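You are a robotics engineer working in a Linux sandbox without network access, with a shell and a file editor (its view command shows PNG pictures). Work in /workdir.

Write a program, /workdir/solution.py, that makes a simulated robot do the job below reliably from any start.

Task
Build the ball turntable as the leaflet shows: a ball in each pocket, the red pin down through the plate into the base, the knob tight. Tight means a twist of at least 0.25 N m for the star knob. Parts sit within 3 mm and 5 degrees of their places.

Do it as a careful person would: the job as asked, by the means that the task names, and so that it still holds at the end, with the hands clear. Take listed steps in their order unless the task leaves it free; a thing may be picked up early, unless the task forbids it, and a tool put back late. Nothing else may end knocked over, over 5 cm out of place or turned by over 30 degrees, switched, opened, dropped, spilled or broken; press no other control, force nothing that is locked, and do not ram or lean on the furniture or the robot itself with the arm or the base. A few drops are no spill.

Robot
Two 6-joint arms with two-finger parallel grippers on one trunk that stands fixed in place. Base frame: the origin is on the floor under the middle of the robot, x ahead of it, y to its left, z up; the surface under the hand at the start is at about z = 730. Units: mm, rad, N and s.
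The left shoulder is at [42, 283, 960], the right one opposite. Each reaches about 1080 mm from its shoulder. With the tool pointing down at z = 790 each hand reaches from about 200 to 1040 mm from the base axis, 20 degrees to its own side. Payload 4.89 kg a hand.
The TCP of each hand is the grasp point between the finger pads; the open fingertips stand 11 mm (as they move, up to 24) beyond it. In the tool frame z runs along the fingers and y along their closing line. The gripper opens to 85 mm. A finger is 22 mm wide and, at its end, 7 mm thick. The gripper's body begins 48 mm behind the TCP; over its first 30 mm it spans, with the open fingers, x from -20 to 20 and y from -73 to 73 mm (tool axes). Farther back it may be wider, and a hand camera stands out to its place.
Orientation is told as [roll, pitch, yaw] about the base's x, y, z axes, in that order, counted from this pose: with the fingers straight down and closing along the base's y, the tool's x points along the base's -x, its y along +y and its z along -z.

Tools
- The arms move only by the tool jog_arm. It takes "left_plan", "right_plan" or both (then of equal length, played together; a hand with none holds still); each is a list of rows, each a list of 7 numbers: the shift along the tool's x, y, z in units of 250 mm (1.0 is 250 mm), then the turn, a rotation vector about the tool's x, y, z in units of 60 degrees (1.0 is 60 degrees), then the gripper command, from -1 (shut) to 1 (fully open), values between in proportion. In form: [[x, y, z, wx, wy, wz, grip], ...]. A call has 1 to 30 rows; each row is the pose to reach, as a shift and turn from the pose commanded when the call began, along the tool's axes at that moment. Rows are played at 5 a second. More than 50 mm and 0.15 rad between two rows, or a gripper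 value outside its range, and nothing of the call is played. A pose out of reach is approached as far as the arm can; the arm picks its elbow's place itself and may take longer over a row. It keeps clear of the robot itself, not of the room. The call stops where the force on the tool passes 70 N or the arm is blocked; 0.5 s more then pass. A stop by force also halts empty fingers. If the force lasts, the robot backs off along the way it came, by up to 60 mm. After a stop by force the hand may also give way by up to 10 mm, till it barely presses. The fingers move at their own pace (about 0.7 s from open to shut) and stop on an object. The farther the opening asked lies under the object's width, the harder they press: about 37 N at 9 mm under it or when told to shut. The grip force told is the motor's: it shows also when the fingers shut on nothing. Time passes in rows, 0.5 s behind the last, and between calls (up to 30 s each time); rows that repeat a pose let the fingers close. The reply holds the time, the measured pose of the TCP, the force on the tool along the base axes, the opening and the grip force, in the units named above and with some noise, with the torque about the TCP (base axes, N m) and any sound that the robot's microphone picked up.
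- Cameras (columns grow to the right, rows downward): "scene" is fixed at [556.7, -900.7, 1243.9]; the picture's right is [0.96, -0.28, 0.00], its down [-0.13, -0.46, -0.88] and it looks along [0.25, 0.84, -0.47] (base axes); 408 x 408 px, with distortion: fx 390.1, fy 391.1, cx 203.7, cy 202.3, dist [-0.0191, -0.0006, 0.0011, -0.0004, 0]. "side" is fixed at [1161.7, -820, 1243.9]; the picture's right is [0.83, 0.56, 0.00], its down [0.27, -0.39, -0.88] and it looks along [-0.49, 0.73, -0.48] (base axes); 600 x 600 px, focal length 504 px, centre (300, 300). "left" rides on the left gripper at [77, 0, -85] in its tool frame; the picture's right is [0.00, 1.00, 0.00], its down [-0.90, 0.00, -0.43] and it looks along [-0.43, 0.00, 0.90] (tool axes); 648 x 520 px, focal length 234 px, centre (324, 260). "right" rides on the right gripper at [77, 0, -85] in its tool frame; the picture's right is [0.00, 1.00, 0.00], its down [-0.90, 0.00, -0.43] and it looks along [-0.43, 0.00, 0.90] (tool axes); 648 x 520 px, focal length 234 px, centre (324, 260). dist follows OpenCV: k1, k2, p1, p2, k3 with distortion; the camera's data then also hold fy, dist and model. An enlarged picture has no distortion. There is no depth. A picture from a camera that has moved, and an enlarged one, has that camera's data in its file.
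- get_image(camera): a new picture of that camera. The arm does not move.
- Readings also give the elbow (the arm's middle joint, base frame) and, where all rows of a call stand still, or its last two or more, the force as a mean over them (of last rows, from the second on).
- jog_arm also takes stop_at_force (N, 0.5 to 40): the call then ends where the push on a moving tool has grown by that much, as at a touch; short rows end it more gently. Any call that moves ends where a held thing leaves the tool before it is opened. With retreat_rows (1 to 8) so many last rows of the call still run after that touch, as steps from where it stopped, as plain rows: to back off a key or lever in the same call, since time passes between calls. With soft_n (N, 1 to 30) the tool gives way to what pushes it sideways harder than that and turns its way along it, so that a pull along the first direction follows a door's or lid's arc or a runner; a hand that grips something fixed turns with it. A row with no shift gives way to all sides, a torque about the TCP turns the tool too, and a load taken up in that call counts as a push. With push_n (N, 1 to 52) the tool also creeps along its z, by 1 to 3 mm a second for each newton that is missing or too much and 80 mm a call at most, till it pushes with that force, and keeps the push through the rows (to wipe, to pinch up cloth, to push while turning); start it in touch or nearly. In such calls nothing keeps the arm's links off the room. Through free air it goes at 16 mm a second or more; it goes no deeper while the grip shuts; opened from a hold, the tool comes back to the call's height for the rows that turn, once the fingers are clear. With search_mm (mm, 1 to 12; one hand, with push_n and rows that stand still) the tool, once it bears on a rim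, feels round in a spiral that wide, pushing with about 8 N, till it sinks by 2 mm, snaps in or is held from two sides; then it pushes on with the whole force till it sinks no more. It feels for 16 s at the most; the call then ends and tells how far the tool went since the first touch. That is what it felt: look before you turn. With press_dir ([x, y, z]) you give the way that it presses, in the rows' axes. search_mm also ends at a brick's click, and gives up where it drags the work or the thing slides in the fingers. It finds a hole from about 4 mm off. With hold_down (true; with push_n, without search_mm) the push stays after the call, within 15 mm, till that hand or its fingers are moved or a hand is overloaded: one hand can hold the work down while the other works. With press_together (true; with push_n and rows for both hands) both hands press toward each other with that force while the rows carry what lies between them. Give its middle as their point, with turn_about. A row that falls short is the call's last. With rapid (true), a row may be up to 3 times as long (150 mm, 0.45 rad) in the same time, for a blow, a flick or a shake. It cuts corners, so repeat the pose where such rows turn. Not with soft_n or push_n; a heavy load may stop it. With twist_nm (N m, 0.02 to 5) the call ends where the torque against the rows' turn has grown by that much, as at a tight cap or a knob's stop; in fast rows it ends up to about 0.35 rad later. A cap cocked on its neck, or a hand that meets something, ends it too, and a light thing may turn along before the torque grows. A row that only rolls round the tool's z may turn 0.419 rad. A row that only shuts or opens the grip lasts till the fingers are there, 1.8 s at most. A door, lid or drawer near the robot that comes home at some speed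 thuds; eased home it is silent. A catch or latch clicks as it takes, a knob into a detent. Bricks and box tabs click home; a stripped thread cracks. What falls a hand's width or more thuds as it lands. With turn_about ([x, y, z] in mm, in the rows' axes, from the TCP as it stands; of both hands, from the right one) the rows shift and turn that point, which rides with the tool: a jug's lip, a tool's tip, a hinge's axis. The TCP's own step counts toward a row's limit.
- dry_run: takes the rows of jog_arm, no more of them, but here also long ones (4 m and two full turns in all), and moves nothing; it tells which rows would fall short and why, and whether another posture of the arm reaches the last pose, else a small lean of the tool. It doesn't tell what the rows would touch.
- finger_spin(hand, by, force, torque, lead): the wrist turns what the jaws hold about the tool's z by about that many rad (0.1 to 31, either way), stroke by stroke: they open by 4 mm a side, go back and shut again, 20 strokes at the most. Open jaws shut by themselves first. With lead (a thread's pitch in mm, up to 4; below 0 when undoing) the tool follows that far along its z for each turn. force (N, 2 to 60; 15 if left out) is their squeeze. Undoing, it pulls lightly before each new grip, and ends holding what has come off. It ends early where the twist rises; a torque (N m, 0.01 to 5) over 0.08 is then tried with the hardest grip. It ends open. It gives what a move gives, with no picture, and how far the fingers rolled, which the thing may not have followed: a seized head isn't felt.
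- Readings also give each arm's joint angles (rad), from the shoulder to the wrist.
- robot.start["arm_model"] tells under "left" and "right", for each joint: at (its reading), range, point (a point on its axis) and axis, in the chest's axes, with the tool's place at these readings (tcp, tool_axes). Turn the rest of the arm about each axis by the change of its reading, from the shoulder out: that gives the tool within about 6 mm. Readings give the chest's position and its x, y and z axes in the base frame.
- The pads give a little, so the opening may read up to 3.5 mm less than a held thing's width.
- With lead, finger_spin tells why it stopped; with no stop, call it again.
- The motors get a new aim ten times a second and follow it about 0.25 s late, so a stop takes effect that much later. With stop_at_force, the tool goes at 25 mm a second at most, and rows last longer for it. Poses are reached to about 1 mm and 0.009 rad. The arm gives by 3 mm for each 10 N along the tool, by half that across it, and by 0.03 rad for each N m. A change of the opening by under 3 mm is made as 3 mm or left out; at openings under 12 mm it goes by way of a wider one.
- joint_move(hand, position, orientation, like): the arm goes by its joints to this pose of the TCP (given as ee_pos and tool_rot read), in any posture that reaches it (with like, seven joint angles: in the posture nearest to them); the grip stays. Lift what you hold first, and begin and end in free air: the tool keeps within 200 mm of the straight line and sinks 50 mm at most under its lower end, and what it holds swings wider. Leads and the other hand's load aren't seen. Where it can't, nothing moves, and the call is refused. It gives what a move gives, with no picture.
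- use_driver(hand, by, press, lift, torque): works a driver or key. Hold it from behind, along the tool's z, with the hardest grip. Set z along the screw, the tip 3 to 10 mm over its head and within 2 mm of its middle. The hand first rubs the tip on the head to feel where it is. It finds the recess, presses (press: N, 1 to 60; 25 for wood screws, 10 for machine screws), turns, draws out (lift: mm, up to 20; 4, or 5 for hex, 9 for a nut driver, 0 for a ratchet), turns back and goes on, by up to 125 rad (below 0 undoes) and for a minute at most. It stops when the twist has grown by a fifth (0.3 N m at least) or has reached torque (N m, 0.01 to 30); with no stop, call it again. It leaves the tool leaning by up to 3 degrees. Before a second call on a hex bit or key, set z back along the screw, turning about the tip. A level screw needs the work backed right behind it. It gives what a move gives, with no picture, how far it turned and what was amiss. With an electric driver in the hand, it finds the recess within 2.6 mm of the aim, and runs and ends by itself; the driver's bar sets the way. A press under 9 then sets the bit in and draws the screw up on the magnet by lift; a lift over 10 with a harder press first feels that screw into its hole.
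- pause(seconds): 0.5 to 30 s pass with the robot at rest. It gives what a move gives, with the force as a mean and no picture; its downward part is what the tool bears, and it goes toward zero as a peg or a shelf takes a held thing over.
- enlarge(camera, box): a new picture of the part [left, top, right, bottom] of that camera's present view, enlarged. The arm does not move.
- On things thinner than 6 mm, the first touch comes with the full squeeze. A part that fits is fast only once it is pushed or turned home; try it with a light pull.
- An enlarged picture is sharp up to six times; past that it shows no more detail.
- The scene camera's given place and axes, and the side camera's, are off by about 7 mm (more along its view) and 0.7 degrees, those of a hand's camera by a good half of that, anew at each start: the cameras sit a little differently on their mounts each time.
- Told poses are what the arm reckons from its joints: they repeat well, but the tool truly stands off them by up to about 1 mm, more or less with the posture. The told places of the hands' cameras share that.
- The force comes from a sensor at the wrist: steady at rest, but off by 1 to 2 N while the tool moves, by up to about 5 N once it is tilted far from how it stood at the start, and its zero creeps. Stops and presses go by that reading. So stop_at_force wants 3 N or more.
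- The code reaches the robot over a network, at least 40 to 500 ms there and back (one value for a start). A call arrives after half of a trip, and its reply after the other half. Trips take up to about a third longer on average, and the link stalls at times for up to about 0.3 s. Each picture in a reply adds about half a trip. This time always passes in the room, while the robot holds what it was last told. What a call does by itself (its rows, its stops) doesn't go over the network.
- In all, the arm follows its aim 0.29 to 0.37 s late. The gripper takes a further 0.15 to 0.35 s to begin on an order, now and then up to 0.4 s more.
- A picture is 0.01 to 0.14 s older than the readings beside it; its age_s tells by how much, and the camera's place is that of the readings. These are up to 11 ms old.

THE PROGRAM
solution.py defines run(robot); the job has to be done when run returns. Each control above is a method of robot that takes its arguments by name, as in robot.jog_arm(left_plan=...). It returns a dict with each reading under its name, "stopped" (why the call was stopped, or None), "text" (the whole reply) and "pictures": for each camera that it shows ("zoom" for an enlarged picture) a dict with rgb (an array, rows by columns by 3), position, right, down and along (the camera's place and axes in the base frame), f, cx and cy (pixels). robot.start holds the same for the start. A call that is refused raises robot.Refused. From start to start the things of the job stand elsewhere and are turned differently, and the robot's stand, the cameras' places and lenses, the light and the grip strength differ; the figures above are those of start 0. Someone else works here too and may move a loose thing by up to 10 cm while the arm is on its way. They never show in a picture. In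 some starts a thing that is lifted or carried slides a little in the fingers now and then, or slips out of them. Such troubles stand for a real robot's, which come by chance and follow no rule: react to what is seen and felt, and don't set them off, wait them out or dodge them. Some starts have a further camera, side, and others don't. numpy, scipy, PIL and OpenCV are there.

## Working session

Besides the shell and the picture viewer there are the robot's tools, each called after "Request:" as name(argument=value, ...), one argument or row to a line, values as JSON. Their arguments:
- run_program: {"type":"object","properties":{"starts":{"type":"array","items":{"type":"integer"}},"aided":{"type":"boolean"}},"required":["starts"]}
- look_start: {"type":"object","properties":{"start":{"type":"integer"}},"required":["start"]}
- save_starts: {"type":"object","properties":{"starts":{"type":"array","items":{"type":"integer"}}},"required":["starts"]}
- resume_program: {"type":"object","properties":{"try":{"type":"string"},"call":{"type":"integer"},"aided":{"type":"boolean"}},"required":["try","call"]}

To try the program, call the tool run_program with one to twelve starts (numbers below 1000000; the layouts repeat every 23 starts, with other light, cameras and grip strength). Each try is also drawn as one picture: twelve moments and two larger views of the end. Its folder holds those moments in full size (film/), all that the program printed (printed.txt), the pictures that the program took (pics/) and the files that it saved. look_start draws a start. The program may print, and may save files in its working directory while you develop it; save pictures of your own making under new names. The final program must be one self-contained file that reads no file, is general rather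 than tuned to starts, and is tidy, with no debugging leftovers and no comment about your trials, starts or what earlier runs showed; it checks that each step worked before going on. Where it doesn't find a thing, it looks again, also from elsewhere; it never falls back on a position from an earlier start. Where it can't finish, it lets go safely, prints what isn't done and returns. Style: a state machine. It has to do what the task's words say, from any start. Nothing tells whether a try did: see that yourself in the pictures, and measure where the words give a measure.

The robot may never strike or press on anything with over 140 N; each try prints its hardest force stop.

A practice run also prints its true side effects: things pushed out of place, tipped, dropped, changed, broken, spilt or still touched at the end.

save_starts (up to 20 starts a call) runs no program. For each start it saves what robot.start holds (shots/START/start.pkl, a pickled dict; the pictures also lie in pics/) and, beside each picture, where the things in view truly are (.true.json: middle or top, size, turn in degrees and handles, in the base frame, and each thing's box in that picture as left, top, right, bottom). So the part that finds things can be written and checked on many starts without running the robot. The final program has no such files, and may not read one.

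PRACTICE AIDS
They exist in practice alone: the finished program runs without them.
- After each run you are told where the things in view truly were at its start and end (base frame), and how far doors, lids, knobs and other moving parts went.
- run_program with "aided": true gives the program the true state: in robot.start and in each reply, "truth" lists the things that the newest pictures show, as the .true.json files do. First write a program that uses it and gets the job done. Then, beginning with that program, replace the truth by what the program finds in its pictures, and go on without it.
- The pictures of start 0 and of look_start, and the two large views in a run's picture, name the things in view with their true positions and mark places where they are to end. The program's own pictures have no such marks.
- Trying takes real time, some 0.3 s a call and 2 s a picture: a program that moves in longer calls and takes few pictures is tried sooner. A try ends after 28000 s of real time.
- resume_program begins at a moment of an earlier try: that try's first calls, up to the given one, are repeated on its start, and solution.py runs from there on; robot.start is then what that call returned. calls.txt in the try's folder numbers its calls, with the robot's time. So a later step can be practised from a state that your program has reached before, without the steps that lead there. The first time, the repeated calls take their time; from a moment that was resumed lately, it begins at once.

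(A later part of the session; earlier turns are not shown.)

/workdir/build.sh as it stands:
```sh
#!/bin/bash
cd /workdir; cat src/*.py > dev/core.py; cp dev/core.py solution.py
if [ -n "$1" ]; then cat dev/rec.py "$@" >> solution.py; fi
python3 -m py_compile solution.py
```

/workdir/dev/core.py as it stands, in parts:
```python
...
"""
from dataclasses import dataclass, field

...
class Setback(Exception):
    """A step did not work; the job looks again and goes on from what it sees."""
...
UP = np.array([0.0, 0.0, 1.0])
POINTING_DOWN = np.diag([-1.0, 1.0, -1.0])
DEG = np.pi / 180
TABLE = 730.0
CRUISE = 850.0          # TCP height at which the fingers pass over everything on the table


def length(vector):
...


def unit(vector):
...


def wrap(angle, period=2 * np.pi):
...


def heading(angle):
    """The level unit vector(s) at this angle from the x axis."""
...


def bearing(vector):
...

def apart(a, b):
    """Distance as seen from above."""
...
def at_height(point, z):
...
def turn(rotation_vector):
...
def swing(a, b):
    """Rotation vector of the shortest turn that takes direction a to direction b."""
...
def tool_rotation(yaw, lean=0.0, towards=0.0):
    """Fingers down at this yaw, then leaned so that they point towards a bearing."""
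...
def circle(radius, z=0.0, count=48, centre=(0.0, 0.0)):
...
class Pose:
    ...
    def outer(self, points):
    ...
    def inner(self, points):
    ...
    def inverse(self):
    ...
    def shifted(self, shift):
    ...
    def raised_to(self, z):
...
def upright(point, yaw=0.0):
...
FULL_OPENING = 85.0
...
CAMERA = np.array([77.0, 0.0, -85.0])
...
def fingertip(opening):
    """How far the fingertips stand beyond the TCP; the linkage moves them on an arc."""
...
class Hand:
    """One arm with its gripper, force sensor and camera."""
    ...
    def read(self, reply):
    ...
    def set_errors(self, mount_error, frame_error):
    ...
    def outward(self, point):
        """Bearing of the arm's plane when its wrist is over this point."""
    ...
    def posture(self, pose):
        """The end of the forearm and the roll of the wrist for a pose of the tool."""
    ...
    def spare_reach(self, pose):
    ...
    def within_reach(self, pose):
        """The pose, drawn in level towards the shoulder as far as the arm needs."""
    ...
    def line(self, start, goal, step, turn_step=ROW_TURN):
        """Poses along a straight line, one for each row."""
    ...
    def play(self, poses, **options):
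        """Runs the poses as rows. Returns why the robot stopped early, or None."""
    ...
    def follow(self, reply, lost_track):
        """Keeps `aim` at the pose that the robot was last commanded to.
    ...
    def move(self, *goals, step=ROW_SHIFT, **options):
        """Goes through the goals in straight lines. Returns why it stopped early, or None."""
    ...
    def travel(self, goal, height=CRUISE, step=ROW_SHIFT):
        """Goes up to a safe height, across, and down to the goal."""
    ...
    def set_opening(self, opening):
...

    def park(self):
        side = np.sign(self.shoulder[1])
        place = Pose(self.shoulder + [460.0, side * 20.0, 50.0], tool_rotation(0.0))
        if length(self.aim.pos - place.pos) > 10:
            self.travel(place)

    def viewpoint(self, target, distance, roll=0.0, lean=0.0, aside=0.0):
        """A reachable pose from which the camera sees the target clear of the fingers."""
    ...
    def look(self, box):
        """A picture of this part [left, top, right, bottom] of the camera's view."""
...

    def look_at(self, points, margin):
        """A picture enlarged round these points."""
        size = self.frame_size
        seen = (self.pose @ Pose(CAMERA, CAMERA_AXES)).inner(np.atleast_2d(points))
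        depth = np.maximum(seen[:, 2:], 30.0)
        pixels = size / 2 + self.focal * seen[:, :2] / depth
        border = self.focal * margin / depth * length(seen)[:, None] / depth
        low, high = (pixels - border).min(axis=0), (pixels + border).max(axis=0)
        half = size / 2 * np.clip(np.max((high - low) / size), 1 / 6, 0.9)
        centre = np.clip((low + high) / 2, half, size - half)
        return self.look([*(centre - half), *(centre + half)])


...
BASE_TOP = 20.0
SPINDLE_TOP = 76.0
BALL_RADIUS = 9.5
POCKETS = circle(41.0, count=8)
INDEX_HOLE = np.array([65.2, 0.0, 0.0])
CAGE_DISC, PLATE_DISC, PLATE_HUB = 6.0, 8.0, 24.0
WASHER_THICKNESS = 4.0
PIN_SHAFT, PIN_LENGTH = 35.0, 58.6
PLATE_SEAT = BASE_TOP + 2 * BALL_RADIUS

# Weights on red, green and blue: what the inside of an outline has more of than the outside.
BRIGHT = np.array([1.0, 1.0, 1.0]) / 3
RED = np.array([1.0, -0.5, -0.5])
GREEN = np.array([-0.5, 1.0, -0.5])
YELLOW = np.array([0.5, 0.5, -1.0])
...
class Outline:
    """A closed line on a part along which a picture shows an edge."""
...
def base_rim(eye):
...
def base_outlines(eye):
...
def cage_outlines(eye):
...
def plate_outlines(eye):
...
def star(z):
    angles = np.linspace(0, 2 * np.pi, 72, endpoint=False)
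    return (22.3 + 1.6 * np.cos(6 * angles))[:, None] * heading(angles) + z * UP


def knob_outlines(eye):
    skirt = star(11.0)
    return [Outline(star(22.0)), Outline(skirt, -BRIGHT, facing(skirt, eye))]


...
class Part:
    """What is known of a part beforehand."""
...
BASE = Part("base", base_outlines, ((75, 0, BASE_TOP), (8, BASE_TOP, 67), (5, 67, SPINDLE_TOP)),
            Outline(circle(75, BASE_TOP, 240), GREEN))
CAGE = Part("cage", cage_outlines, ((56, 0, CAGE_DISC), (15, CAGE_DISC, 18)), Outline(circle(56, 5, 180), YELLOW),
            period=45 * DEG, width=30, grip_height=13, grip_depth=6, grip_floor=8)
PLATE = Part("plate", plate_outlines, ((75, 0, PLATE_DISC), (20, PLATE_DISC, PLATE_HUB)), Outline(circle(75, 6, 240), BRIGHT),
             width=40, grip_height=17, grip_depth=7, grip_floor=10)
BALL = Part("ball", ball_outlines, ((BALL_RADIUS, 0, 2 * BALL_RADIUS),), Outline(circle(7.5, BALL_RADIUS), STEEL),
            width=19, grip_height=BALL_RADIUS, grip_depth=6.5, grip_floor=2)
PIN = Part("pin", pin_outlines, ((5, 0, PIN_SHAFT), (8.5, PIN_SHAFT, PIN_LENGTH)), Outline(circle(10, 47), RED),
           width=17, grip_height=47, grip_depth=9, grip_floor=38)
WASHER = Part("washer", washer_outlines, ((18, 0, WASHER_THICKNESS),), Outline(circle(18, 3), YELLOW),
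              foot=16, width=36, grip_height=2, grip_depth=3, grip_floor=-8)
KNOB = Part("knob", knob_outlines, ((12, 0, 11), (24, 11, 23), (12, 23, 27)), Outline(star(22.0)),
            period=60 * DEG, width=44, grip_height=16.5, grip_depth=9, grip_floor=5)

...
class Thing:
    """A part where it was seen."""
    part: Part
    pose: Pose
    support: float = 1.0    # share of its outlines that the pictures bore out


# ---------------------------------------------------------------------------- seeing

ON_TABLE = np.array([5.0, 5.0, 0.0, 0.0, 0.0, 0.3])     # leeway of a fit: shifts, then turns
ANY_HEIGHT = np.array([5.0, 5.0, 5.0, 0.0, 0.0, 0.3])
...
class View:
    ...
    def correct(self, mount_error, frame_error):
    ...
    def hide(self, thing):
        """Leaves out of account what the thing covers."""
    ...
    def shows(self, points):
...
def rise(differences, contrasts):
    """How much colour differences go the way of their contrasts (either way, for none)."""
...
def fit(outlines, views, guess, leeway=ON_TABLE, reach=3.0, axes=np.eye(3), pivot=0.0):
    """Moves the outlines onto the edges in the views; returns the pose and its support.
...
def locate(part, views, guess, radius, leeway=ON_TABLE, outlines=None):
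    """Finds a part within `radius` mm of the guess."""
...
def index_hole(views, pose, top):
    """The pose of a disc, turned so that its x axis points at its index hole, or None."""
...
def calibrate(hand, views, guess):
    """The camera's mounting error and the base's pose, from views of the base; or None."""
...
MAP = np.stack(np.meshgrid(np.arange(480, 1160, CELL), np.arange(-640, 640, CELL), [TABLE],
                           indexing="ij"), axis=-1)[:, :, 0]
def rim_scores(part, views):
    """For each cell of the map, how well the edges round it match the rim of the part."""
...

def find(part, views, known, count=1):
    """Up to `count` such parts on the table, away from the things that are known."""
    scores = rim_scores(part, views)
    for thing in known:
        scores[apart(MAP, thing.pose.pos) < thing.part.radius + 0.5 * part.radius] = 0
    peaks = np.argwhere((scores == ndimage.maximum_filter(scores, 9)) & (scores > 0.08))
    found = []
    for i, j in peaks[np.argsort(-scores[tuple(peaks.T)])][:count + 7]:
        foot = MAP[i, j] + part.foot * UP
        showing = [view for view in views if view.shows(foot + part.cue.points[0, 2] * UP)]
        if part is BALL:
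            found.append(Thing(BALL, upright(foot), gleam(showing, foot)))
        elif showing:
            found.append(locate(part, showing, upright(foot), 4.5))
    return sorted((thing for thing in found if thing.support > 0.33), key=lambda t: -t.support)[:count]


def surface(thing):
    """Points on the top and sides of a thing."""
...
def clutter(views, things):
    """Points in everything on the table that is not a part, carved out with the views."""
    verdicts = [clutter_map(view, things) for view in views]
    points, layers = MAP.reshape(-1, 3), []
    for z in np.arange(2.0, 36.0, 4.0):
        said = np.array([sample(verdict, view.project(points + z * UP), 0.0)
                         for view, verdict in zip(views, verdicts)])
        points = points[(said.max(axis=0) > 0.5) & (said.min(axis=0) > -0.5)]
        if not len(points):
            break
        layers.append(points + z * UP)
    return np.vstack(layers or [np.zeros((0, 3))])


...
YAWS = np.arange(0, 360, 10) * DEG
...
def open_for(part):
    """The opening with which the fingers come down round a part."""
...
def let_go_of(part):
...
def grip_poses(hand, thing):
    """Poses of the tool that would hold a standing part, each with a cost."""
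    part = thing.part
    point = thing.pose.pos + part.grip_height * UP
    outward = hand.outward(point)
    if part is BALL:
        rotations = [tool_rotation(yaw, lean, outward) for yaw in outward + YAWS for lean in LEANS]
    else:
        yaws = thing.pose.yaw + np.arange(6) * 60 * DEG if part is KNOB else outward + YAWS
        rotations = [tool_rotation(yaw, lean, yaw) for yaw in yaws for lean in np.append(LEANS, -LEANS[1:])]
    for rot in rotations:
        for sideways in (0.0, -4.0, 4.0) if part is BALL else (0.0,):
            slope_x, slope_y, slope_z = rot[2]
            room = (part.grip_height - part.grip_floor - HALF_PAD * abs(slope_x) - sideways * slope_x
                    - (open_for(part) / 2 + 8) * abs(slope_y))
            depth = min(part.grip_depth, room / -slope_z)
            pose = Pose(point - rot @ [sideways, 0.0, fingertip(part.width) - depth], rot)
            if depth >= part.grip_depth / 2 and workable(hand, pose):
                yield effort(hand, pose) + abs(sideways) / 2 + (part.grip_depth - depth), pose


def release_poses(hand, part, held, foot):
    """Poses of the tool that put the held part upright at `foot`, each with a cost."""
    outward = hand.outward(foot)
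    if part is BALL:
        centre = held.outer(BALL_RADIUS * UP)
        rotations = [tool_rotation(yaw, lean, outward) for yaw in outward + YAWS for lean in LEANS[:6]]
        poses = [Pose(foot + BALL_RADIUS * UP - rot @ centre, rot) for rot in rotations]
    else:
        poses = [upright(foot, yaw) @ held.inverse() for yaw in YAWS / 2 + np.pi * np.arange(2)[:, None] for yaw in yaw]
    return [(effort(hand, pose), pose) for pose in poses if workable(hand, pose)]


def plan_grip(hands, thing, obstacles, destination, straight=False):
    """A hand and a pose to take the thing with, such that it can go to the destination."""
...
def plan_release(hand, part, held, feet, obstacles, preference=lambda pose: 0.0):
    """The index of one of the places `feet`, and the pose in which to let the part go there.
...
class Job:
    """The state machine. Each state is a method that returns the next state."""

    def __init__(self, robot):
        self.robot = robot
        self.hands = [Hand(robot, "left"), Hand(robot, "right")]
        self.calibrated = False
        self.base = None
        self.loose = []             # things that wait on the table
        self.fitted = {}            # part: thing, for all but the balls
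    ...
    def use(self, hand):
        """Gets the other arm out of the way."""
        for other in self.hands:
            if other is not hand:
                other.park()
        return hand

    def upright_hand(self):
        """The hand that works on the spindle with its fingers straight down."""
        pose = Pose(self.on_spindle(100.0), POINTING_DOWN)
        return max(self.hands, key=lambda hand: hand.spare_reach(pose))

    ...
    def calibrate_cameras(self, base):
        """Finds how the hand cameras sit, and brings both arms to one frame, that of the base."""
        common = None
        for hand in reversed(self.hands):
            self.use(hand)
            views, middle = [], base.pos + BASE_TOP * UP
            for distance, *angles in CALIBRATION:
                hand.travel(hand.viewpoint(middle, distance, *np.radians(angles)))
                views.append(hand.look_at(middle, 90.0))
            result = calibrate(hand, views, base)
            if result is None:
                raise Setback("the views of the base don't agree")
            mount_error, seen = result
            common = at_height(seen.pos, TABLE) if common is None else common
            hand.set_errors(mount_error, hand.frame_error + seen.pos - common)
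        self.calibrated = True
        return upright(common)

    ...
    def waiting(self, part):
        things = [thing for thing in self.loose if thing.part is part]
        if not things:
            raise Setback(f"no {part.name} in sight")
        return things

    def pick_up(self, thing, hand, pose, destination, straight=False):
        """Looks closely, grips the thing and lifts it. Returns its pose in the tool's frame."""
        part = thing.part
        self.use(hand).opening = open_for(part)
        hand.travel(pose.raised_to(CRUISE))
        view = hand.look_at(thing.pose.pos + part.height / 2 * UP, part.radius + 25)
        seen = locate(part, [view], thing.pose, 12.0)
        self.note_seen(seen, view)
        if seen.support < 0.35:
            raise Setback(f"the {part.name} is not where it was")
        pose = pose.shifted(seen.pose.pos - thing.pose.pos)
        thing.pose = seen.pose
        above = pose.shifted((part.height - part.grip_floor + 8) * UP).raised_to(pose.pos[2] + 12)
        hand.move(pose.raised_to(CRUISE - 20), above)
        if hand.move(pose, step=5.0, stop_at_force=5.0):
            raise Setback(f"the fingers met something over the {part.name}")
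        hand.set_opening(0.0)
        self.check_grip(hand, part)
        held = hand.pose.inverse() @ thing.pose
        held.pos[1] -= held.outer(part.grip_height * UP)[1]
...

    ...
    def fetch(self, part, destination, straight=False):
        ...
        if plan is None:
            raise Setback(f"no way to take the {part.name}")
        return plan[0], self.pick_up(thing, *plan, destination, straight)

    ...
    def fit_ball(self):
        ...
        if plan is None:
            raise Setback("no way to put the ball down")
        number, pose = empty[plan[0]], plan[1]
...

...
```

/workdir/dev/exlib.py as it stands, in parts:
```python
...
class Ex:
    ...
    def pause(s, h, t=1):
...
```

View /workdir/pics/m.png

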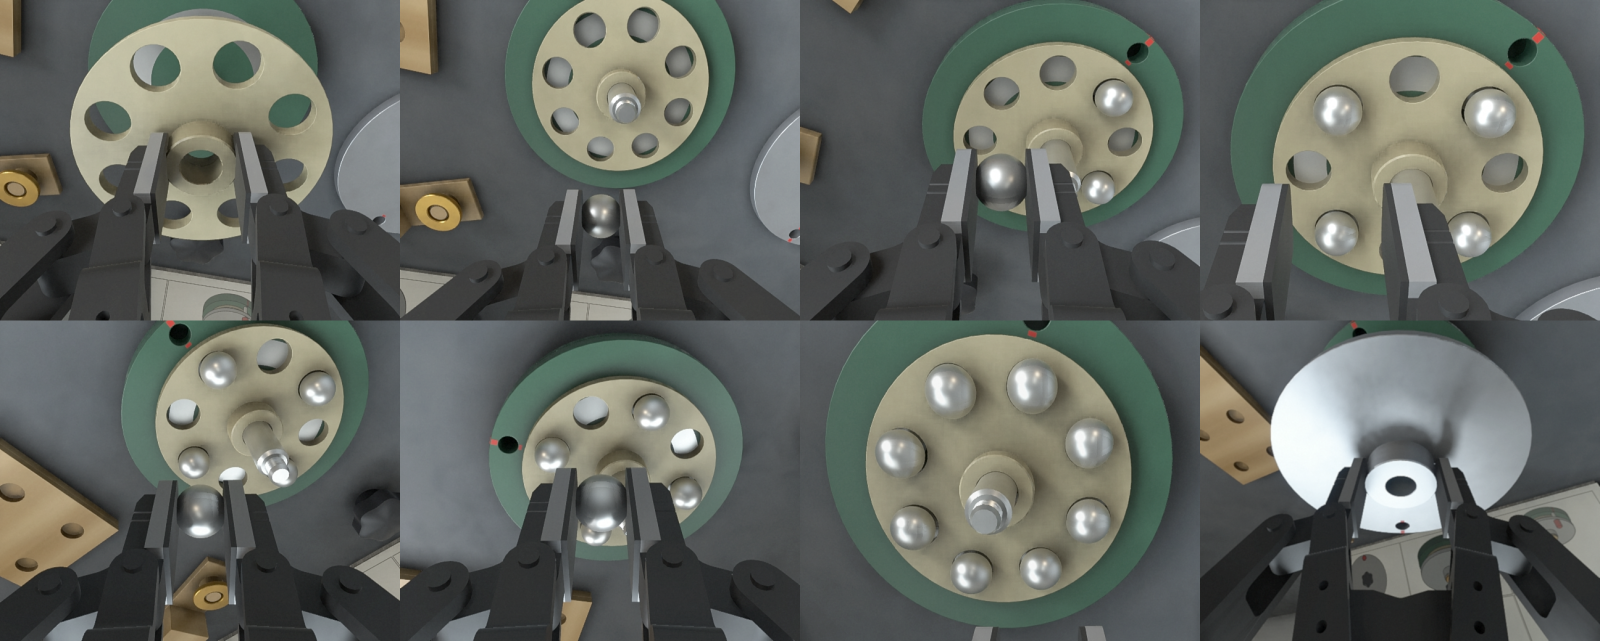

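```bash
cd /workdir && python3 - <<'E'
p='src/30_parts.py'; s=open(p).read()
s=s.replace("(22.3 + 1.6 * np.cos(6 * angles))","(22.08 + 1.71 * np.cos(6 * angles))")
s=s.replace("skirt = star(11.0)\n    return [Outline(star(22.0))","skirt = star(13.7)\n    return [Outline(star(24.5))")
s=s.replace("""((12, 0, 11), (24, 11, 23), (12, 23, 27)), Outline(star(22.0)),
            period=60 * DEG, width=44, grip_height=16.5, grip_depth=9, grip_floor=5)""","""((12, 0, 13), (24, 13, 25), (12, 25, 27)), Outline(star(24.5)),
            period=60 * DEG, width=43.5, grip_height=19, grip_depth=9, grip_floor=6)""")
s=s.replace("PLATE_SEAT = BASE_TOP + 2 * BALL_RADIUS\n","""PLATE_SEAT = BASE_TOP + 2 * BALL_RADIUS
PIN_SEAT = PLATE_SEAT + PLATE_DISC - PIN_SHAFT
WASHER_SEAT = PLATE_SEAT + PLATE_HUB
KNOB_SEAT = WASHER_SEAT + WASHER_THICKNESS
""")
s=s.replace("""    support: float = 1.0    # share of its outlines that the pictures bore out
""","""    support: float = 1.0    # share of its outlines that the pictures bore out

    @property
    def middle(self):
        return self.pose.outer(self.part.height / 2 * UP)
""")
open(p,'w').write(s)
p='src/60_plan.py'; s=open(p).read()
s=s.replace("thing.pose.yaw + np.arange(6) * 60 * DEG if part is KNOB","thing.pose.yaw + np.arange(15, 360, 30) * DEG if part is KNOB")
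s=s.replace("for yaw in YAWS / 2 + np.pi * np.arange(2)[:, None] for yaw in yaw]","for yaw in np.arange(0, 360, 5) * DEG]")
open(p,'w').write(s)
p='src/20_hand.py'; s=open(p).read()
s=s.replace('''    def park(self):''','''    def rise(self, height=CRUISE):
        """Straight up, gently at first."""
        if self.aim.pos[2] < height - 3:
            self.move(self.within_reach(self.aim.raised_to(min(height, self.aim.pos[2] + 10))), step=10.0)
            self.move(self.within_reach(self.aim.raised_to(height)))

    def park(self):''')
s=s.replace('''    def look_at(self, points, margin):''','''    def inspect(self, target, margin, distance=200.0, roll=0.0, lean=0.0, aside=0.0):
        """Goes to a viewpoint and takes a picture of the target."""
        self.travel(self.viewpoint(target, distance, roll, lean, aside))
        return self.look_at(target, margin)

    def look_at(self, points, margin):''')
open(p,'w').write(s)
E
cat > src/65_bench.py <<'E'
# ---------------------------------------------------------------------------- what is where

FLAT = np.array([5.0, 5.0, 0.0, 0.0, 0.0, 0.0])
FREE = np.array([5.0, 5.0, 5.0, 0.1, 0.1, 0.3])
SEATS = {CAGE: BASE_TOP, BALL: BASE_TOP, PLATE: PLATE_SEAT, PIN: PIN_SEAT, WASHER: WASHER_SEAT,
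         KNOB: KNOB_SEAT}


class Bench:
    """The turntable as far as it is built, and what else is on the table."""

    def __init__(self):
        self.base = None
        self.fitted = {}            # part: thing, for all but the balls
        self.filled = set()         # numbers of the pockets with a ball
        self.loose = []             # things that wait on the table
        self.clutter = np.zeros((0, 3))

    def missing(self, part):
        """How many of this part are yet to be fitted."""
        return len(POCKETS) - len(self.filled) if part is BALL else int(part not in self.fitted)

    def on_spindle(self, height):
        return self.base.pose.pos + height * UP

    def seat(self, part):
        """Where the foot of a part is to be."""
        return self.base.pose.outer(SEATS[part] * UP + (INDEX_HOLE if part is PIN else 0.0))

    def pocket(self, number):
        return at_height(self.fitted[CAGE].pose.outer(POCKETS[number]), TABLE + BASE_TOP)

    def assembly(self):
        balls = [Thing(BALL, upright(self.pocket(number))) for number in self.filled]
        return [self.base, *self.fitted.values(), *balls]

    def obstacles(self, but=None):
        things = [thing for thing in self.assembly() + self.loose if thing is not but]
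        return np.vstack([self.clutter] + [surface(thing) for thing in things])

    def free_spot(self, part):
        """A bare place on the table, on the robot's side of the turntable."""
        obstacles, base = self.obstacles(), self.base.pose.pos
        spots = [base + distance * heading(angle) for distance in (140, 170, 200, 230)
                 for angle in np.radians(np.arange(80, 281, 10))]
        spots = [spot for spot in spots if spot[0] > TABLE_EDGE + part.radius + 30]
        return max(spots, key=lambda spot: min(apart(obstacles, spot).min(), part.radius + 45)
                   - 0.05 * apart(spot, base - [150, 0, 0]))

    def see_table(self, views):
        """Finds all that is yet to be fitted, and what is in the way."""
        self.loose = []
        for part in (CAGE, PLATE, PIN, WASHER, KNOB, BALL):
            if self.missing(part):
                self.loose += find(part, views, self.assembly() + self.loose, self.missing(part))
        self.clutter = clutter(views, self.assembly() + self.loose)
        for thing in self.loose:
            if thing.part is WASHER:    # its stand is thin, and the washer hides the room round it
                self.clutter = self.clutter[(apart(self.clutter, thing.pose.pos) > 39)
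                                            | (self.clutter[:, 2] < TABLE + 5)]

    def outlines(self, eye):
        """The outlines of what is built so far that are centred on the spindle."""
        if PLATE in self.fitted:
            top, lines = PLATE_SEAT, plate_outlines(eye - PLATE_SEAT * UP)[:2]
        elif CAGE in self.fitted:
            top, lines = BASE_TOP, cage_outlines(eye - BASE_TOP * UP)[:2]
        else:
            return base_outlines(eye)
        lines = [Outline(line.points + top * UP, line.contrast, line.shown) for line in lines]
        return lines if PLATE in self.fitted else lines + [base_rim(eye)]

    def see_turntable(self, views, guess=None):
        """Brings the place of the turntable up to date."""
        guess = self.base.pose if guess is None else Pose(guess, self.base.pose.rot)
        seen = locate(BASE, views, guess, 12.0, FLAT, self.outlines)
        if seen.support < 0.35:
            raise Setback("the turntable is not where it was")
        shift = seen.pose.pos - self.base.pose.pos
        for thing in (self.base, *self.fitted.values()):
            thing.pose = thing.pose.shifted(shift)

    def see_hole(self, views, thing, top):
        """Brings up to date how the base or the plate is turned."""
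        pose = index_hole(views, thing.pose, top)
        if pose is None:
            raise Setback(f"the hole in the {thing.part.name} is not in sight")
        thing.pose = pose

    def see_mark(self, view):
        """The same for the base under the plate, by the red mark on its side, if that shows."""
        angles = np.arange(-25, 25, 0.1) * DEG
        wall = 75.0 * heading(angles)
        redness = np.mean([view.colours(self.base.pose.outer(wall + z * UP)) @ RED for z in (4, 8, 12)], axis=0)
        red = np.nan_to_num(redness) > 0.2
        if 1.5 < np.ptp(angles[red] if red.any() else 0.0) / DEG < 6:
            self.base.pose = upright(self.base.pose.pos, self.base.pose.yaw + angles[red].mean())

    def see_cage(self, views):
        """Brings up to date how the cage is turned."""
        cage = self.fitted[CAGE]
        seen = locate(CAGE, views, cage.pose, 3.0)
        if seen.support < 0.35:
            raise Setback("the cage is not where it was")
        cage.pose = upright(seen.pose.pos, cage.pose.yaw + wrap(seen.pose.yaw - cage.pose.yaw, CAGE.period))

    def see_pockets(self, views):
        """Brings up to date which pockets have a ball. Returns the numbers of those in sight."""
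        self.see_cage(views)
        for view in views:
            view.hide(Thing(SPINDLE, self.base.pose))
        in_sight = set()
        for number in range(len(POCKETS)):
            shares = np.array([coloured_share(view, self.pocket(number)) for view in views])
            if np.isfinite(shares).any():
                in_sight.add(number)
                (self.filled.add if np.nanmean(shares) < 0.06 else self.filled.discard)(number)
        return in_sight

    def see_fitted(self, part, views):
        """Checks that a part is on its seat. Returns it as seen."""
        seen = locate(part, views, Pose(self.seat(part), self.fitted[part].pose.rot), 4.0, FREE)
        if seen.support < 0.35 or length(seen.pose.pos - self.seat(part)) > 2.5:
            raise Setback(f"the {part.name} is not on its seat")
        return seen


E
cat > src/70_job.py <<'E'
# ---------------------------------------------------------------------------- the job

# Where each camera stands for the survey: ahead, to its own side, height, and the tool's lean.
SURVEY = [(645, 300, 1110, 10), (645, 60, 1110, 10), (800, 60, 1030, 16), (800, 300, 1030, 16)]
# Views of the base for the calibration: distance, then the wrist's roll, lean and aside in degrees.
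CALIBRATION = [(195, -90, 0, 0), (280, -20, 0, 35), (210, 0, 35, 0), (240, 20, 0, -35), (195, 90, 0, 0)]
IN_HAND = np.array([2.0, 0.3, 2.0, 0.004, 0.04, 0.1])
THREAD_PITCH = 1.5
TIGHTENING_TORQUE = 0.6     # N m; the twist peaks higher than what stays, and 0.25 must stay
SETBACKS_A_STEP = 6


@dataclass
class Load:
    """A part in the fingers."""
    hand: Hand
    part: Part
    held: Pose          # in the tool's frame
    tries: int = 0

    @property
    def thing(self):
        return Thing(self.part, self.hand.pose @ self.held)

    @property
    def gripped(self):
        return self.part.width - 5 < self.hand.width < self.part.width + 4.5

    def check(self):
        if not self.gripped:
            raise Setback(f"the fingers don't hold the {self.part.name}")

    def carry_height(self):
        return max(CRUISE, self.hand.pose.pos[2] + TABLE + SPINDLE_TOP + 10 - self.thing.pose.pos[2])

    def see(self):
        """Brings up to date how the part sits in the fingers, for it may have slid."""
        self.check()
        hand, part, guess = self.hand, self.part, self.thing.pose
        view = hand.look_at(guess.outer(np.outer([0, part.height], UP)), part.radius + 10)
        pose, support = fit(part.outlines, [view], guess, IN_HAND, 4.0, hand.pose.rot, part.grip_height)
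        if part is not PIN and support > 0.5:
            self.held = hand.pose.inverse() @ pose

    def standing_at(self, foot):
        """The tool's pose, turned as little as may be, in which the part stands at `foot`."""
        rot = turn(swing((self.hand.aim @ self.held).axis, UP)) @ self.hand.aim.rot
        return Pose(foot - rot @ self.held.pos, rot)

    def look_past(self, target, margin):
        view = self.hand.look_at(target, margin)
        view.hide(self.thing)
        return view


class Job:
    """The state machine. Each state is a method that returns the next state."""

    def __init__(self, robot):
        self.robot = robot
        self.hands = [Hand(robot, "left"), Hand(robot, "right")]
        self.bench = Bench()
        self.load = None
        self.surveys = 0
        self.setbacks = 0           # since the last step that worked
        self.steps = [(self.take, CAGE)]
        self.done = set()           # the states without a part that have had their turn

    def run(self):
        state = self.survey
        while state:
            try:
                state = state()
            except (Setback, self.robot.Refused) as trouble:
                print(f"{state.__name__}: {trouble}")
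                self.setbacks += 1
                if state == self.give_up:
                    return
                state = self.recover if self.setbacks < SETBACKS_A_STEP else self.give_up

    def plan(self):
        """The leaflet's steps in their order: parts to fit, and states."""
        return [CAGE, BALL, self.count_balls, PLATE, self.line_up_holes, PIN, WASHER, KNOB,
                self.tighten, self.straighten_pin]

    def to_do(self):
        return [step for step in self.plan()
                if (self.bench.missing(step) if isinstance(step, Part) else step not in self.done)]

    def next_step(self):
        steps = self.to_do()
        if not steps:
            return self.finish
        return self.take if isinstance(steps[0], Part) else steps[0]

    def worked(self, state=None):
        self.setbacks = 0
        self.done.add(state)
        return self.next_step

    def fitter(self, part):
        return {CAGE: self.fit_disc, BALL: self.fit_ball, PLATE: self.fit_disc, PIN: self.fit_pin,
                WASHER: self.fit_washer, KNOB: self.start_knob}[part]

    def use(self, hand):
        """Gets the other arm out of the way."""
        for other in self.hands:
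            if other is not hand:
                other.park()
        return hand

    def main_hand(self):
        """The hand that works on the spindle with its fingers straight down."""
        pose = Pose(self.bench.on_spindle(100.0), POINTING_DOWN)
        return max(self.hands, key=lambda hand: hand.spare_reach(pose))

    # -- looking round

    def survey(self):
        bench, views = self.bench, []
        shift = 45.0 * heading(2.4 * self.surveys) * (self.surveys > 0)
        self.surveys += 1
        for hand in self.hands:
            self.use(hand).set_opening(FULL_OPENING)
            for ahead, aside, height, lean in SURVEY:
                rot = tool_rotation(0.0, lean * DEG)
                camera = shift + [ahead, np.sign(hand.shoulder[1]) * aside - 50.0, height]
                hand.travel(hand.within_reach(Pose(camera - rot @ CAMERA, rot)))
                views.append(hand.look([104, 0, 544, 353]))
        top = replace(PLATE, foot=PLATE_SEAT) if PLATE in bench.fitted else BASE
        scores = rim_scores(top, views)
        place = MAP[np.unravel_index(scores.argmax(), scores.shape)]
        if bench.base is None:
            if scores.max() < 0.1:
                raise Setback("no base in sight")
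            bench.base = Thing(BASE, self.calibrate_cameras(upright(place)))
            for view in views:
                view.correct(view.hand.mount_error, view.hand.frame_error)
        else:
            bench.see_turntable(views, place)
        if CAGE in bench.fitted and PLATE not in bench.fitted:
            bench.see_pockets([self.main_hand().inspect(bench.seat(BALL), 80.0)])
        bench.see_table(views)
        return self.next_step

    def calibrate_cameras(self, base):
        """Finds how the hand cameras sit, and brings both arms to one frame, that of the base."""
        common = None
        for hand in reversed(self.hands):
            self.use(hand)
            views = [hand.inspect(base.outer(BASE_TOP * UP), 90.0, distance, *np.radians(angles))
                     for distance, *angles in CALIBRATION]
            result = calibrate(hand, views, base)
            if result is None:
                raise Setback("the views of the base don't agree")
            mount_error, seen = result
            common = at_height(seen.pos, TABLE) if common is None else common
            hand.set_errors(mount_error, hand.frame_error + seen.pos - common)
        return upright(common)

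    # -- taking and putting down

    def take(self):
        """Takes the part that is due; one that can't go straight to its seat is moved first."""
        bench, part = self.bench, self.to_do()[0]
        things = sorted((thing for thing in bench.loose if thing.part is part), key=lambda t: -t.pose.pos[1])
        if not things:
            raise Setback(f"no {part.name} in sight")
        hands = [self.main_hand()] if part is KNOB else self.hands
        for thing in things:
            plan = plan_grip(hands, thing, bench.obstacles(but=thing), bench.seat(part), part is KNOB)
            if plan:
                self.pick_up(thing, *plan)
                return self.fitter(part)
        plan = plan_grip(self.hands, things[0], bench.obstacles(but=things[0]), bench.free_spot(part))
        if not plan:
            raise Setback(f"no way to take the {part.name}")
        self.setbacks += 1
        self.pick_up(things[0], *plan)
        return self.set_down

    def pick_up(self, thing, hand, pose):
        """Looks closely, grips the thing and lifts it."""
        part = thing.part
        self.use(hand).opening = open_for(part)
        for height, radius in ((CRUISE, 12.0), (pose.pos[2] + max(12, part.height - part.grip_floor + 8), 4.0)):
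            hand.travel(pose.raised_to(height), min(CRUISE, height))
            seen = locate(part, [hand.look_at(thing.middle, part.radius + 2 * radius)], thing.pose, radius)
            if seen.support < 0.35:
                raise Setback(f"the {part.name} is not where it was")
            spin = wrap(seen.pose.yaw - thing.pose.yaw, part.period) if part.period else 0.0
            moved = Pose(seen.pose.pos, turn(spin * UP) @ thing.pose.rot)
            pose, thing.pose = moved @ thing.pose.inverse() @ pose, moved
        if hand.move(pose.raised_to(height), pose, step=5.0, stop_at_force=5.0):
            raise Setback(f"the fingers met something over the {part.name}")
        hand.set_opening(0.0)
        load = Load(hand, part, hand.pose.inverse() @ thing.pose)
        load.held.pos[1] -= load.held.outer(part.grip_height * UP)[1]
        load.check()
        self.load = load
        self.bench.loose.remove(thing)
        hand.move(pose.shifted(8 * UP), step=8.0)

    def hover(self, foot, preference=lambda pose: 0.0, stand_off=0.0):
        """Carries the load to above `foot`. Returns the pose in which to let it go."""
        load, hand = self.load, self.load.hand
        load.check()
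        plan = plan_release(hand, load.part, load.held, [foot], self.bench.obstacles(), preference)
        if plan is None:
            raise Setback(f"no way to put the {load.part.name} down")
        height = load.carry_height()
        above = plan[1].raised_to(height)
        if stand_off:
            side = unit(at_height(above.rot[:, 1], 0.0))
            hand.travel(max((above.shifted(k * stand_off * side) for k in (-1, 1)),
                            key=lambda pose: min(hand.spare_reach(pose), 10) - 0.01 * apart(pose.pos, hand.aim.pos)), height, 30.0)
            self.bench.see_turntable([load.look_past(self.bench.on_spindle(BASE_TOP), 85.0)])
        hand.travel(hand.within_reach(above), height, 30.0)
        return plan[1]

    def lower(self, entry, bottom, force=8.0):
        """Lowers the load in through `entry` until its foot is at `bottom`."""
        load, hand = self.load, self.load.hand
        first, last = load.standing_at(entry), load.standing_at(bottom)
        hand.move(first.shifted(4 * UP), step=8.0, stop_at_force=force)
        load.check()
        hand.move(last.shifted(-1.0 * UP), step=3.0, stop_at_force=force)
        load.check()
        short = hand.pose.pos[2] - last.pos[2]
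        if short > 2.5:
            raise Setback(f"the {load.part.name} stops {short:.0f} mm short of its place")

    def let_go(self):
        """Opens the fingers and rises. Returns the hand and the thing that it left."""
        hand, thing = self.load.hand, self.load.thing
        self.load = None
        hand.set_opening(let_go_of(thing.part))
        hand.rise(max(CRUISE, hand.aim.pos[2] + 35))
        return hand, thing

    def set_down(self):
        """Stands the load on a bare place where it can be taken anew."""
        load, spot = self.load, self.bench.free_spot(self.load.part)
        self.hover(spot)
        if load.part is not BALL:
            load.see()
        load.hand.move(load.standing_at(spot + 12 * UP), step=20.0)
        load.hand.move(load.standing_at(spot - 2 * UP), step=2.5, stop_at_force=3.0)
        thing = self.let_go()[1]
        self.bench.loose.append(Thing(thing.part, upright(spot, thing.pose.yaw)))
        return self.next_step

    # -- the steps of the leaflet

    def fit_disc(self):
        """The cage or the plate goes over the spindle."""
        bench, part = self.bench, self.load.part
        self.hover(bench.seat(part), stand_off=part.radius + 62)
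        self.load.see()
        self.lower(bench.on_spindle(SPINDLE_TOP), bench.seat(part))
        return self.leave_seated()

    def leave_seated(self):
        """Lets go of the load on its seat, and checks that it stays there."""
        bench = self.bench
        hand, thing = self.let_go()
        part = thing.part
        bench.fitted[part] = Thing(part, upright(bench.seat(part), thing.pose.yaw))
        try:
            bench.see_fitted(part, [hand.inspect(bench.fitted[part].middle, part.radius + 15, roll=roll) for roll in (-0.5, 0.5)])
        except Setback:
            del bench.fitted[part]
            raise
        return self.worked()

    def fit_ball(self):
        bench, load, hand = self.bench, self.load, self.load.hand
        empty = sorted(set(range(len(POCKETS))) - bench.filled)
        plan = plan_release(hand, BALL, load.held, [bench.pocket(n) for n in empty], bench.obstacles())
        if plan is None:
            raise Setback("no way to put the ball down")
        number, pose = empty[plan[0]], plan[1]
        planned = bench.pocket(number)
        hand.travel(hand.within_reach(pose.raised_to(CRUISE)), step=30.0)
        load.check()
        bench.see_cage([load.look_past(bench.seat(BALL), 70.0)])
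        pose = pose.shifted(bench.pocket(number) - planned)
        hand.move(pose.shifted(45 * UP), step=20.0)
        hand.move(pose, step=5.0, stop_at_force=4.0)
        load.check()
        if hand.pose.pos[2] > pose.pos[2] + 9:
            raise Setback("the ball stops short of its pocket")
        self.let_go()
        if number not in bench.see_pockets([hand.look_at(bench.seat(BALL), 70.0)]):
            bench.see_pockets([hand.inspect(bench.seat(BALL), 80.0)])
        if number not in bench.filled:
            raise Setback("the ball is not in its pocket")
        return self.worked()

    def count_balls(self):
        """A last look at the pockets and at the base's hole, before the plate covers them."""
        bench, hand = self.bench, self.use(self.main_hand())
        views = [hand.inspect(bench.seat(BALL), 80.0, roll=roll) for roll in (-0.7, 0.7)]
        bench.see_turntable(views)
        bench.see_hole(views, bench.base, BASE_TOP)
        if len(bench.see_pockets(views) & bench.filled) < len(POCKETS):
            raise Setback("not every pocket shows a ball")
        return self.worked(self.count_balls)

    def line_up_holes(self):
        """Turns the plate by its hub until its hole is over that of the base."""
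        bench, hand = self.bench, self.use(self.main_hand())
        plate = bench.fitted[PLATE]
        hand.opening = open_for(PLATE)
        for _ in range(4):
            views = [hand.inspect(plate.pose.pos, 85.0, 210.0, lean=lean) for lean in (35 * DEG, 0.0)]
            bench.see_turntable(views)
            bench.see_mark(views[0])
            bench.see_hole(views[1:], plate, PLATE_DISC)
            angle = wrap(bench.base.pose.yaw - plate.pose.yaw)
            if abs(angle) < 1.0 * DEG:
                return self.worked(self.line_up_holes)
            point = plate.pose.pos + (PLATE.grip_floor + 1 + fingertip(PLATE.width)) * UP
            start, end = (Pose(point, tool_rotation(hand.outward(point) + k * angle / 2)) for k in (-1, 1))
            self.grip_in_place(hand, PLATE, start)
            hand.play(hand.line(start, end, 5.0, 0.08) + [end] * 3)
            hand.set_opening(let_go_of(PLATE))
            hand.rise()
        raise Setback("the holes don't line up")

    def grip_in_place(self, hand, part, pose):
        hand.opening = open_for(part)
        hand.travel(pose.raised_to(CRUISE + 10), CRUISE + 10)
        if hand.move(pose, step=5.0, stop_at_force=5.0):
            raise Setback(f"the fingers met something over the {part.name}")
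        hand.set_opening(0.0)
        Load(hand, part, pose).check()

    def fit_pin(self):
        bench, load, plate = self.bench, self.load, self.bench.fitted[PLATE]
        self.hover(bench.seat(PIN))
        load.see()
        views = [load.look_past(plate.pose.pos, 85.0)]
        bench.see_turntable(views)
        bench.see_hole(views, plate, PLATE_DISC)
        hole = plate.pose.outer(INDEX_HOLE + PLATE_DISC * UP)
        self.lower(hole, hole - 12 * UP)
        self.lower(bench.seat(PIN) + 10 * UP, bench.seat(PIN))
        return self.leave_seated()

    def fit_washer(self):
        bench, load = self.bench, self.load
        drop = (self.hover(bench.seat(WASHER)) @ load.held).pos[2] - bench.seat(WASHER)[2]
        load.see()
        bench.see_turntable([load.look_past(bench.seat(PLATE), 85.0)])
        self.lower(bench.on_spindle(SPINDLE_TOP), bench.seat(WASHER) + drop * UP)
        return self.leave_seated()

    def start_knob(self):
        """Sets the knob on the thread and turns it on until it holds."""
        bench, load, hand = self.bench, self.load, self.load.hand
        self.hover(bench.on_spindle(SPINDLE_TOP), lambda pose: 3 * (hand.posture(pose)[1] - 2.4) ** 2)
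        load.see()
        bench.see_turntable([load.look_past(bench.seat(PLATE), 85.0)])
        pose = load.standing_at(bench.on_spindle(SPINDLE_TOP))
        hand.move(pose.shifted(3 * UP), step=8.0)
        hand.move(pose.shifted(-9 * UP), step=1.5, stop_at_force=4.0)
        load.check()
        hand.play([Pose(hand.aim.pos, hand.aim.rot @ turn(angle * UP)) for angle in np.arange(0.15, 2.5, 0.15)], push_n=4.0)
        hand.play([Pose(hand.aim.pos, hand.aim.rot @ turn(angle * UP)) for angle in np.arange(0.15, 2.5, 0.15)], push_n=4.0)
        hand.play([hand.aim.shifted(2.5 * UP)] * 3)
        hand.play([hand.aim.shifted(-2 * UP)] * 3)
        bench.fitted[KNOB] = load.thing
        self.load = None
        return self.worked()

    def tighten(self):
        bench, hand = self.bench, self.main_hand()
        for _ in range(6):
            reply = self.robot.finger_spin(hand=hand.name, by=31.0, force=15.0, torque=TIGHTENING_TORQUE,
                                           lead=THREAD_PITCH)
            hand.follow(reply, lost_track=True)
            hand.opening = hand.width
            if reply["stopped"]:
                break
        hand.rise(CRUISE + 10)
        bench.fitted[KNOB] = bench.see_fitted(KNOB, [hand.inspect(bench.seat(KNOB) + 20 * UP, 35.0, lean=lean) for lean in (0.0, 35 * DEG)])
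        return self.worked(self.tighten)

    def straighten_pin(self):
        """The knob may have dragged the plate along and tilted the pin; the fingers set it upright."""
        bench, hand = self.bench, self.use(self.main_hand())
        for _ in range(4):
            views = [hand.inspect(bench.on_spindle(BASE_TOP), 85.0, lean=lean) for lean in (35 * DEG, 0.0)]
            bench.see_turntable(views)
            bench.see_mark(views[0])
            place = Pose(bench.seat(PIN), bench.base.pose.rot)
            pin = locate(PIN, views, place, 8.0, FREE)
            off = place.inner(pin.pose.outer(PIN.grip_height * UP)) - PIN.grip_height * UP
            print("pin off", off.round(1), round(pin.support, 2))
            if pin.support > 0.35 and length(off) < 1.6:
                return self.worked(self.straighten_pin)
            point = place.pos + (PIN.grip_floor + 1 + fingertip(PIN.width)) * UP
            self.grip_in_place(hand, PIN, Pose(point, tool_rotation(hand.outward(point) + wrap(place.yaw - hand.outward(point), np.pi))))
            hand.set_opening(let_go_of(PIN))
            hand.rise(CRUISE + 10)
        raise Setback("the pin doesn't stay upright")

    # -- ends and setbacks

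    def recover(self):
        """Goes on with what a hand still holds; else gets the hands clear and looks afresh."""
        reply = self.robot.pause(seconds=1.0)
        for hand in self.hands:
            hand.follow(reply, lost_track=False)
        load = self.load
        if load and load.gripped:
            load.tries += 1
            load.hand.rise(load.carry_height())
            return self.fitter(load.part) if load.tries < 3 else self.set_down
        self.clear_hands()
        return self.survey

    def clear_hands(self):
        self.load = None
        for hand in self.hands:
            if hand.opening < hand.width - 2:
                hand.set_opening(min(hand.width + 8, FULL_OPENING))
            hand.rise(CRUISE + 10)

    def finish(self):
        for hand in self.hands:
            hand.park()
        print("The turntable is built.")

    def give_up(self):
        names = [f"fit the {step.name}" if isinstance(step, Part) else step.__name__.replace("_", " ")
                 for step in self.to_do()]
        print("Not done: " + ", ".join(names))
        if self.load and self.load.gripped:
            self.set_down()
        self.clear_hands()
        for hand in self.hands:
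            hand.park()


def run(robot):
    Job(robot).run()
E
python3 - <<'E'
p='/workdir/src/10_geometry.py'; s=open(p).read()
s=s.replace("import dataclass, field","import dataclass, field, replace").replace("TABLE = 730.0\n","TABLE = 730.0\nTABLE_EDGE = 575.0      # the near one\n")
open(p,'w').write(s)
p='/workdir/src/30_parts.py'; s=open(p).read()
s=s.replace('CAGE = Part(','SPINDLE = replace(BASE, name="spindle", profile=BASE.profile[1:])\nCAGE = Part(')
open(p,'w').write(s)
p='/workdir/src/50_table.py'; s=open(p).read()
s=s.replace('''def find(part''','''def coloured_share(view, foot):
    """How much of the place of a ball is not plain grey; nan if it is hidden.

    An empty pocket shows the green of the base and the cream of the cage.
    """
    centre = foot + BALL_RADIUS * UP
    square = turn(swing(UP, unit(view.camera.pos - centre))).T
    colours = view.colours(centre + np.vstack([circle(r, count=36) for r in (3.0, 6.0, 7.0, 8.0)]) @ square)
    if not np.isfinite(colours).all():
        return np.nan
    tints = colours - (colours @ BRIGHT)[:, None]
    return np.mean(length(tints - np.median(tints[:36], axis=0)) > 0.12)


def find(part''')
open(p,'w').write(s)
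E
./build.sh && cd dev && cat > t_p.py <<'E'
from data import *
import core
hands,V=views('007_start0'); b=Bench(); b.base=Thing(BASE,upright([849.9,-92.6,730],np.pi)); b.fitted[CAGE]=Thing(CAGE,upright([849.9,-92.6,750],-5*DEG))
for v in V:
    if v.d['n'] in (59,73,87,101,115,129,143,157,171):
        s=b.see_pockets([v]); print(v.d['n'],np.array([coloured_share(v,b.pocket(k)) for k in range(8)]),sorted(b.filled))
hands,V=views('009_start0'); b.fitted[PLATE]=Thing(PLATE,upright([849.9,-92.6,769]))
for i in (7,9,11,13,14,15):
    v=V[i]; b.base.pose=upright(b.base.pose.pos,np.pi+.05); b.see_turntable([v]); b.see_mark(v); place=Pose(b.seat(PIN),b.base.pose.rot); pin=locate(PIN,[v],place,8.,FREE)
    print(i,b.base.pose.pos,b.base.pose.yaw/DEG,place.inner(pin.pose.outer(47*UP))-47*UP,pin.pose.axis,pin.support)
E
python3 t_p.py
```

```text
59 [ nan 0.45 0.37 0.29 0.19 0.22 0.31 0.4 ] []
73 [0.13 0.35 0.28 0.22 0.08 0.08 0.12 0.28] []
87 [ nan 0.08  nan  nan 0.   0.37 0.44  nan] [4]
101 [0.19 0.42 0.07 0.2  0.   0.12 0.31 0.4 ] [4]
115 [0.08  nan  nan 0.09 0.   0.26 0.03  nan] [4, 6]
129 [ nan 0.21 0.12 0.37 0.   0.06 0.26  nan] [4]
143 [0.17 0.44 0.05 0.23 0.   0.   0.12 0.1 ] [2, 4, 5]
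157 [ nan 0.44 0.08 0.06  nan  nan 0.28  nan] [4, 5]
171 [0.17 0.04 0.03 0.   0.   0.   0.15 0.19] [1, 2, 3, 4, 5]
7 [848.96 -93.41 730.  ] -177.13521102434592 [-1.64 -3.17 -2.11] [-0.1  -0.04  0.99] 0.9333333333333333
9 [849.   -93.22 730.  ] -177.13521102434592 [-0.89 -3.41 -2.69] [-0.   -0.07  1.  ] 0.9666666666666667
11 [849.02 -93.59 730.  ] 179.8147889756544 [-1.11  0.92 -3.67] [-0.01  0.02  1.  ] 0.9666666666666667
13 [848.96 -93.11 730.  ] -177.13521102434592 [-0.82 -2.81 -2.14] [ 0.02 -0.05  1.  ] 0.9666666666666667
14 [849.83 -93.84 730.  ] -177.13521102434592 [-1.27 -9.54 -3.48] [-0.01  0.1   1.  ] 0.6333333333333333
15 [849.97 -93.84 730.  ] -177.13521102434592 [ -1.05 -10.44   0.35] [-0.05 -0.03  1.  ] 0.55
```

```bash
cd /workdir && python3 - <<'E'
p='/workdir/src/50_table.py'; s=open(p).read()
a=s.index('def coloured_share'); b=s.index('def find(part')
s=s[:a]+'''def emptiness(view, foot):
    """1 if the far wall of a pocket shows cream, 0 if a ball hides it; nan if the view can't tell."""
    sight = unit(foot - view.camera.pos)
    if not np.cos(55 * DEG) < -sight[2] < np.cos(18 * DEG):
        return np.nan
    far = heading(bearing(sight) + np.radians(np.arange(-24, 25, 6)))
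    wall = view.colours(foot + BALL_RADIUS * far + 4.5 * UP) @ YELLOW
    middle = view.colours(foot + circle(2.0, BALL_RADIUS, 9)) @ YELLOW
    cage = view.colours(foot + circle(13.0, CAGE_DISC, 24)) @ YELLOW
    if not np.isfinite(wall + middle).all() or np.isfinite(cage).sum() < 12:
        return np.nan
    return (np.median(wall) - np.median(middle)) / max(0.1, np.nanquantile(cage, 0.7) - np.median(middle))


'''+s[b:]
open(p,'w').write(s)
p='/workdir/src/65_bench.py'; s=open(p).read()
s=s.replace("coloured_share","emptiness").replace("< 0.06","< 0.5").replace("shares","verdicts")
open(p,'w').write(s)
E
./build.sh && cd dev && cat > t_p.py <<'E'
from data import *
import core
hands,V=views('007_start0'); b=Bench(); b.base=Thing(BASE,upright([849.9,-92.6,730],np.pi)); b.fitted[CAGE]=Thing(CAGE,upright([849.9,-92.6,750],-5*DEG))
for v in V:
    if v.d['n'] in (59,73,87,101,115,129,143,157,171):
        s=b.see_pockets([v]); T=[t['centre'] for t in v.d['truth'] if t['name']=='steel ball']
        print(v.d['n'],np.array([emptiness(v,b.pocket(k)) for k in range(8)]),sorted(b.filled),[k for k in range(8) if any(apart(np.array(t),b.pocket(k))<4 for t in T)])
hands,V=views('009_start0'); v=V[7]; b.base.pose=upright([849,-93.4,730],np.pi)
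angles = np.arange(-25, 25, 0.5) * DEG
for z in (4,8,12,16): print(z,(view_:=v).colours(b.base.pose.outer(75*heading(angles)+z*UP))[44:62]@RED)
E
python3 t_p.py
```

```text
59 [1.15 1.18 1.07 1.01  nan  nan 1.23 1.33] [] []
73 [-0.08  1.11  1.     nan   nan   nan   nan  1.24] [0] [0]
87 [ nan 1.37  nan 1.17 0.06 1.29 1.43  nan] [0, 4] [0, 4]
101 [-0.02  1.26  0.05   nan   nan   nan  1.19  1.48] [0, 2, 4] [0, 2, 4]
115 [-0.06   nan   nan  0.92 -0.01  1.01  0.12  1.05] [0, 2, 4, 6] [0, 2, 4, 6]
129 [  nan  1.48 -0.16  1.15 -0.04 -0.06 -0.2    nan] [0, 2, 4, 5, 6] [0, 2, 4, 5, 6]
143 [-0.02  1.19 -0.04   nan   nan   nan -0.1  -0.06] [0, 2, 4, 5, 6, 7] [0, 2, 4, 5, 6, 7]
157 [  nan  1.59  0.02  0.01   nan   nan -0.07   nan] [0, 2, 3, 4, 5, 6, 7] [0, 2, 3, 4, 5, 6, 7]
171 [-0.07  0.05   nan   nan   nan   nan -0.08 -0.13] [0, 1, 2, 3, 4, 5, 6, 7] [0, 1, 2, 3, 4, 5, 6, 7]
4 [nan nan nan nan nan nan nan nan nan nan nan nan nan nan nan nan nan nan]
8 [nan nan nan nan nan nan nan nan nan nan nan nan nan nan nan nan nan nan]
12 [nan nan nan nan nan nan nan nan nan nan nan nan nan nan nan nan nan nan]
16 [nan nan nan nan nan nan nan nan nan nan nan nan nan nan nan nan nan nan]
```

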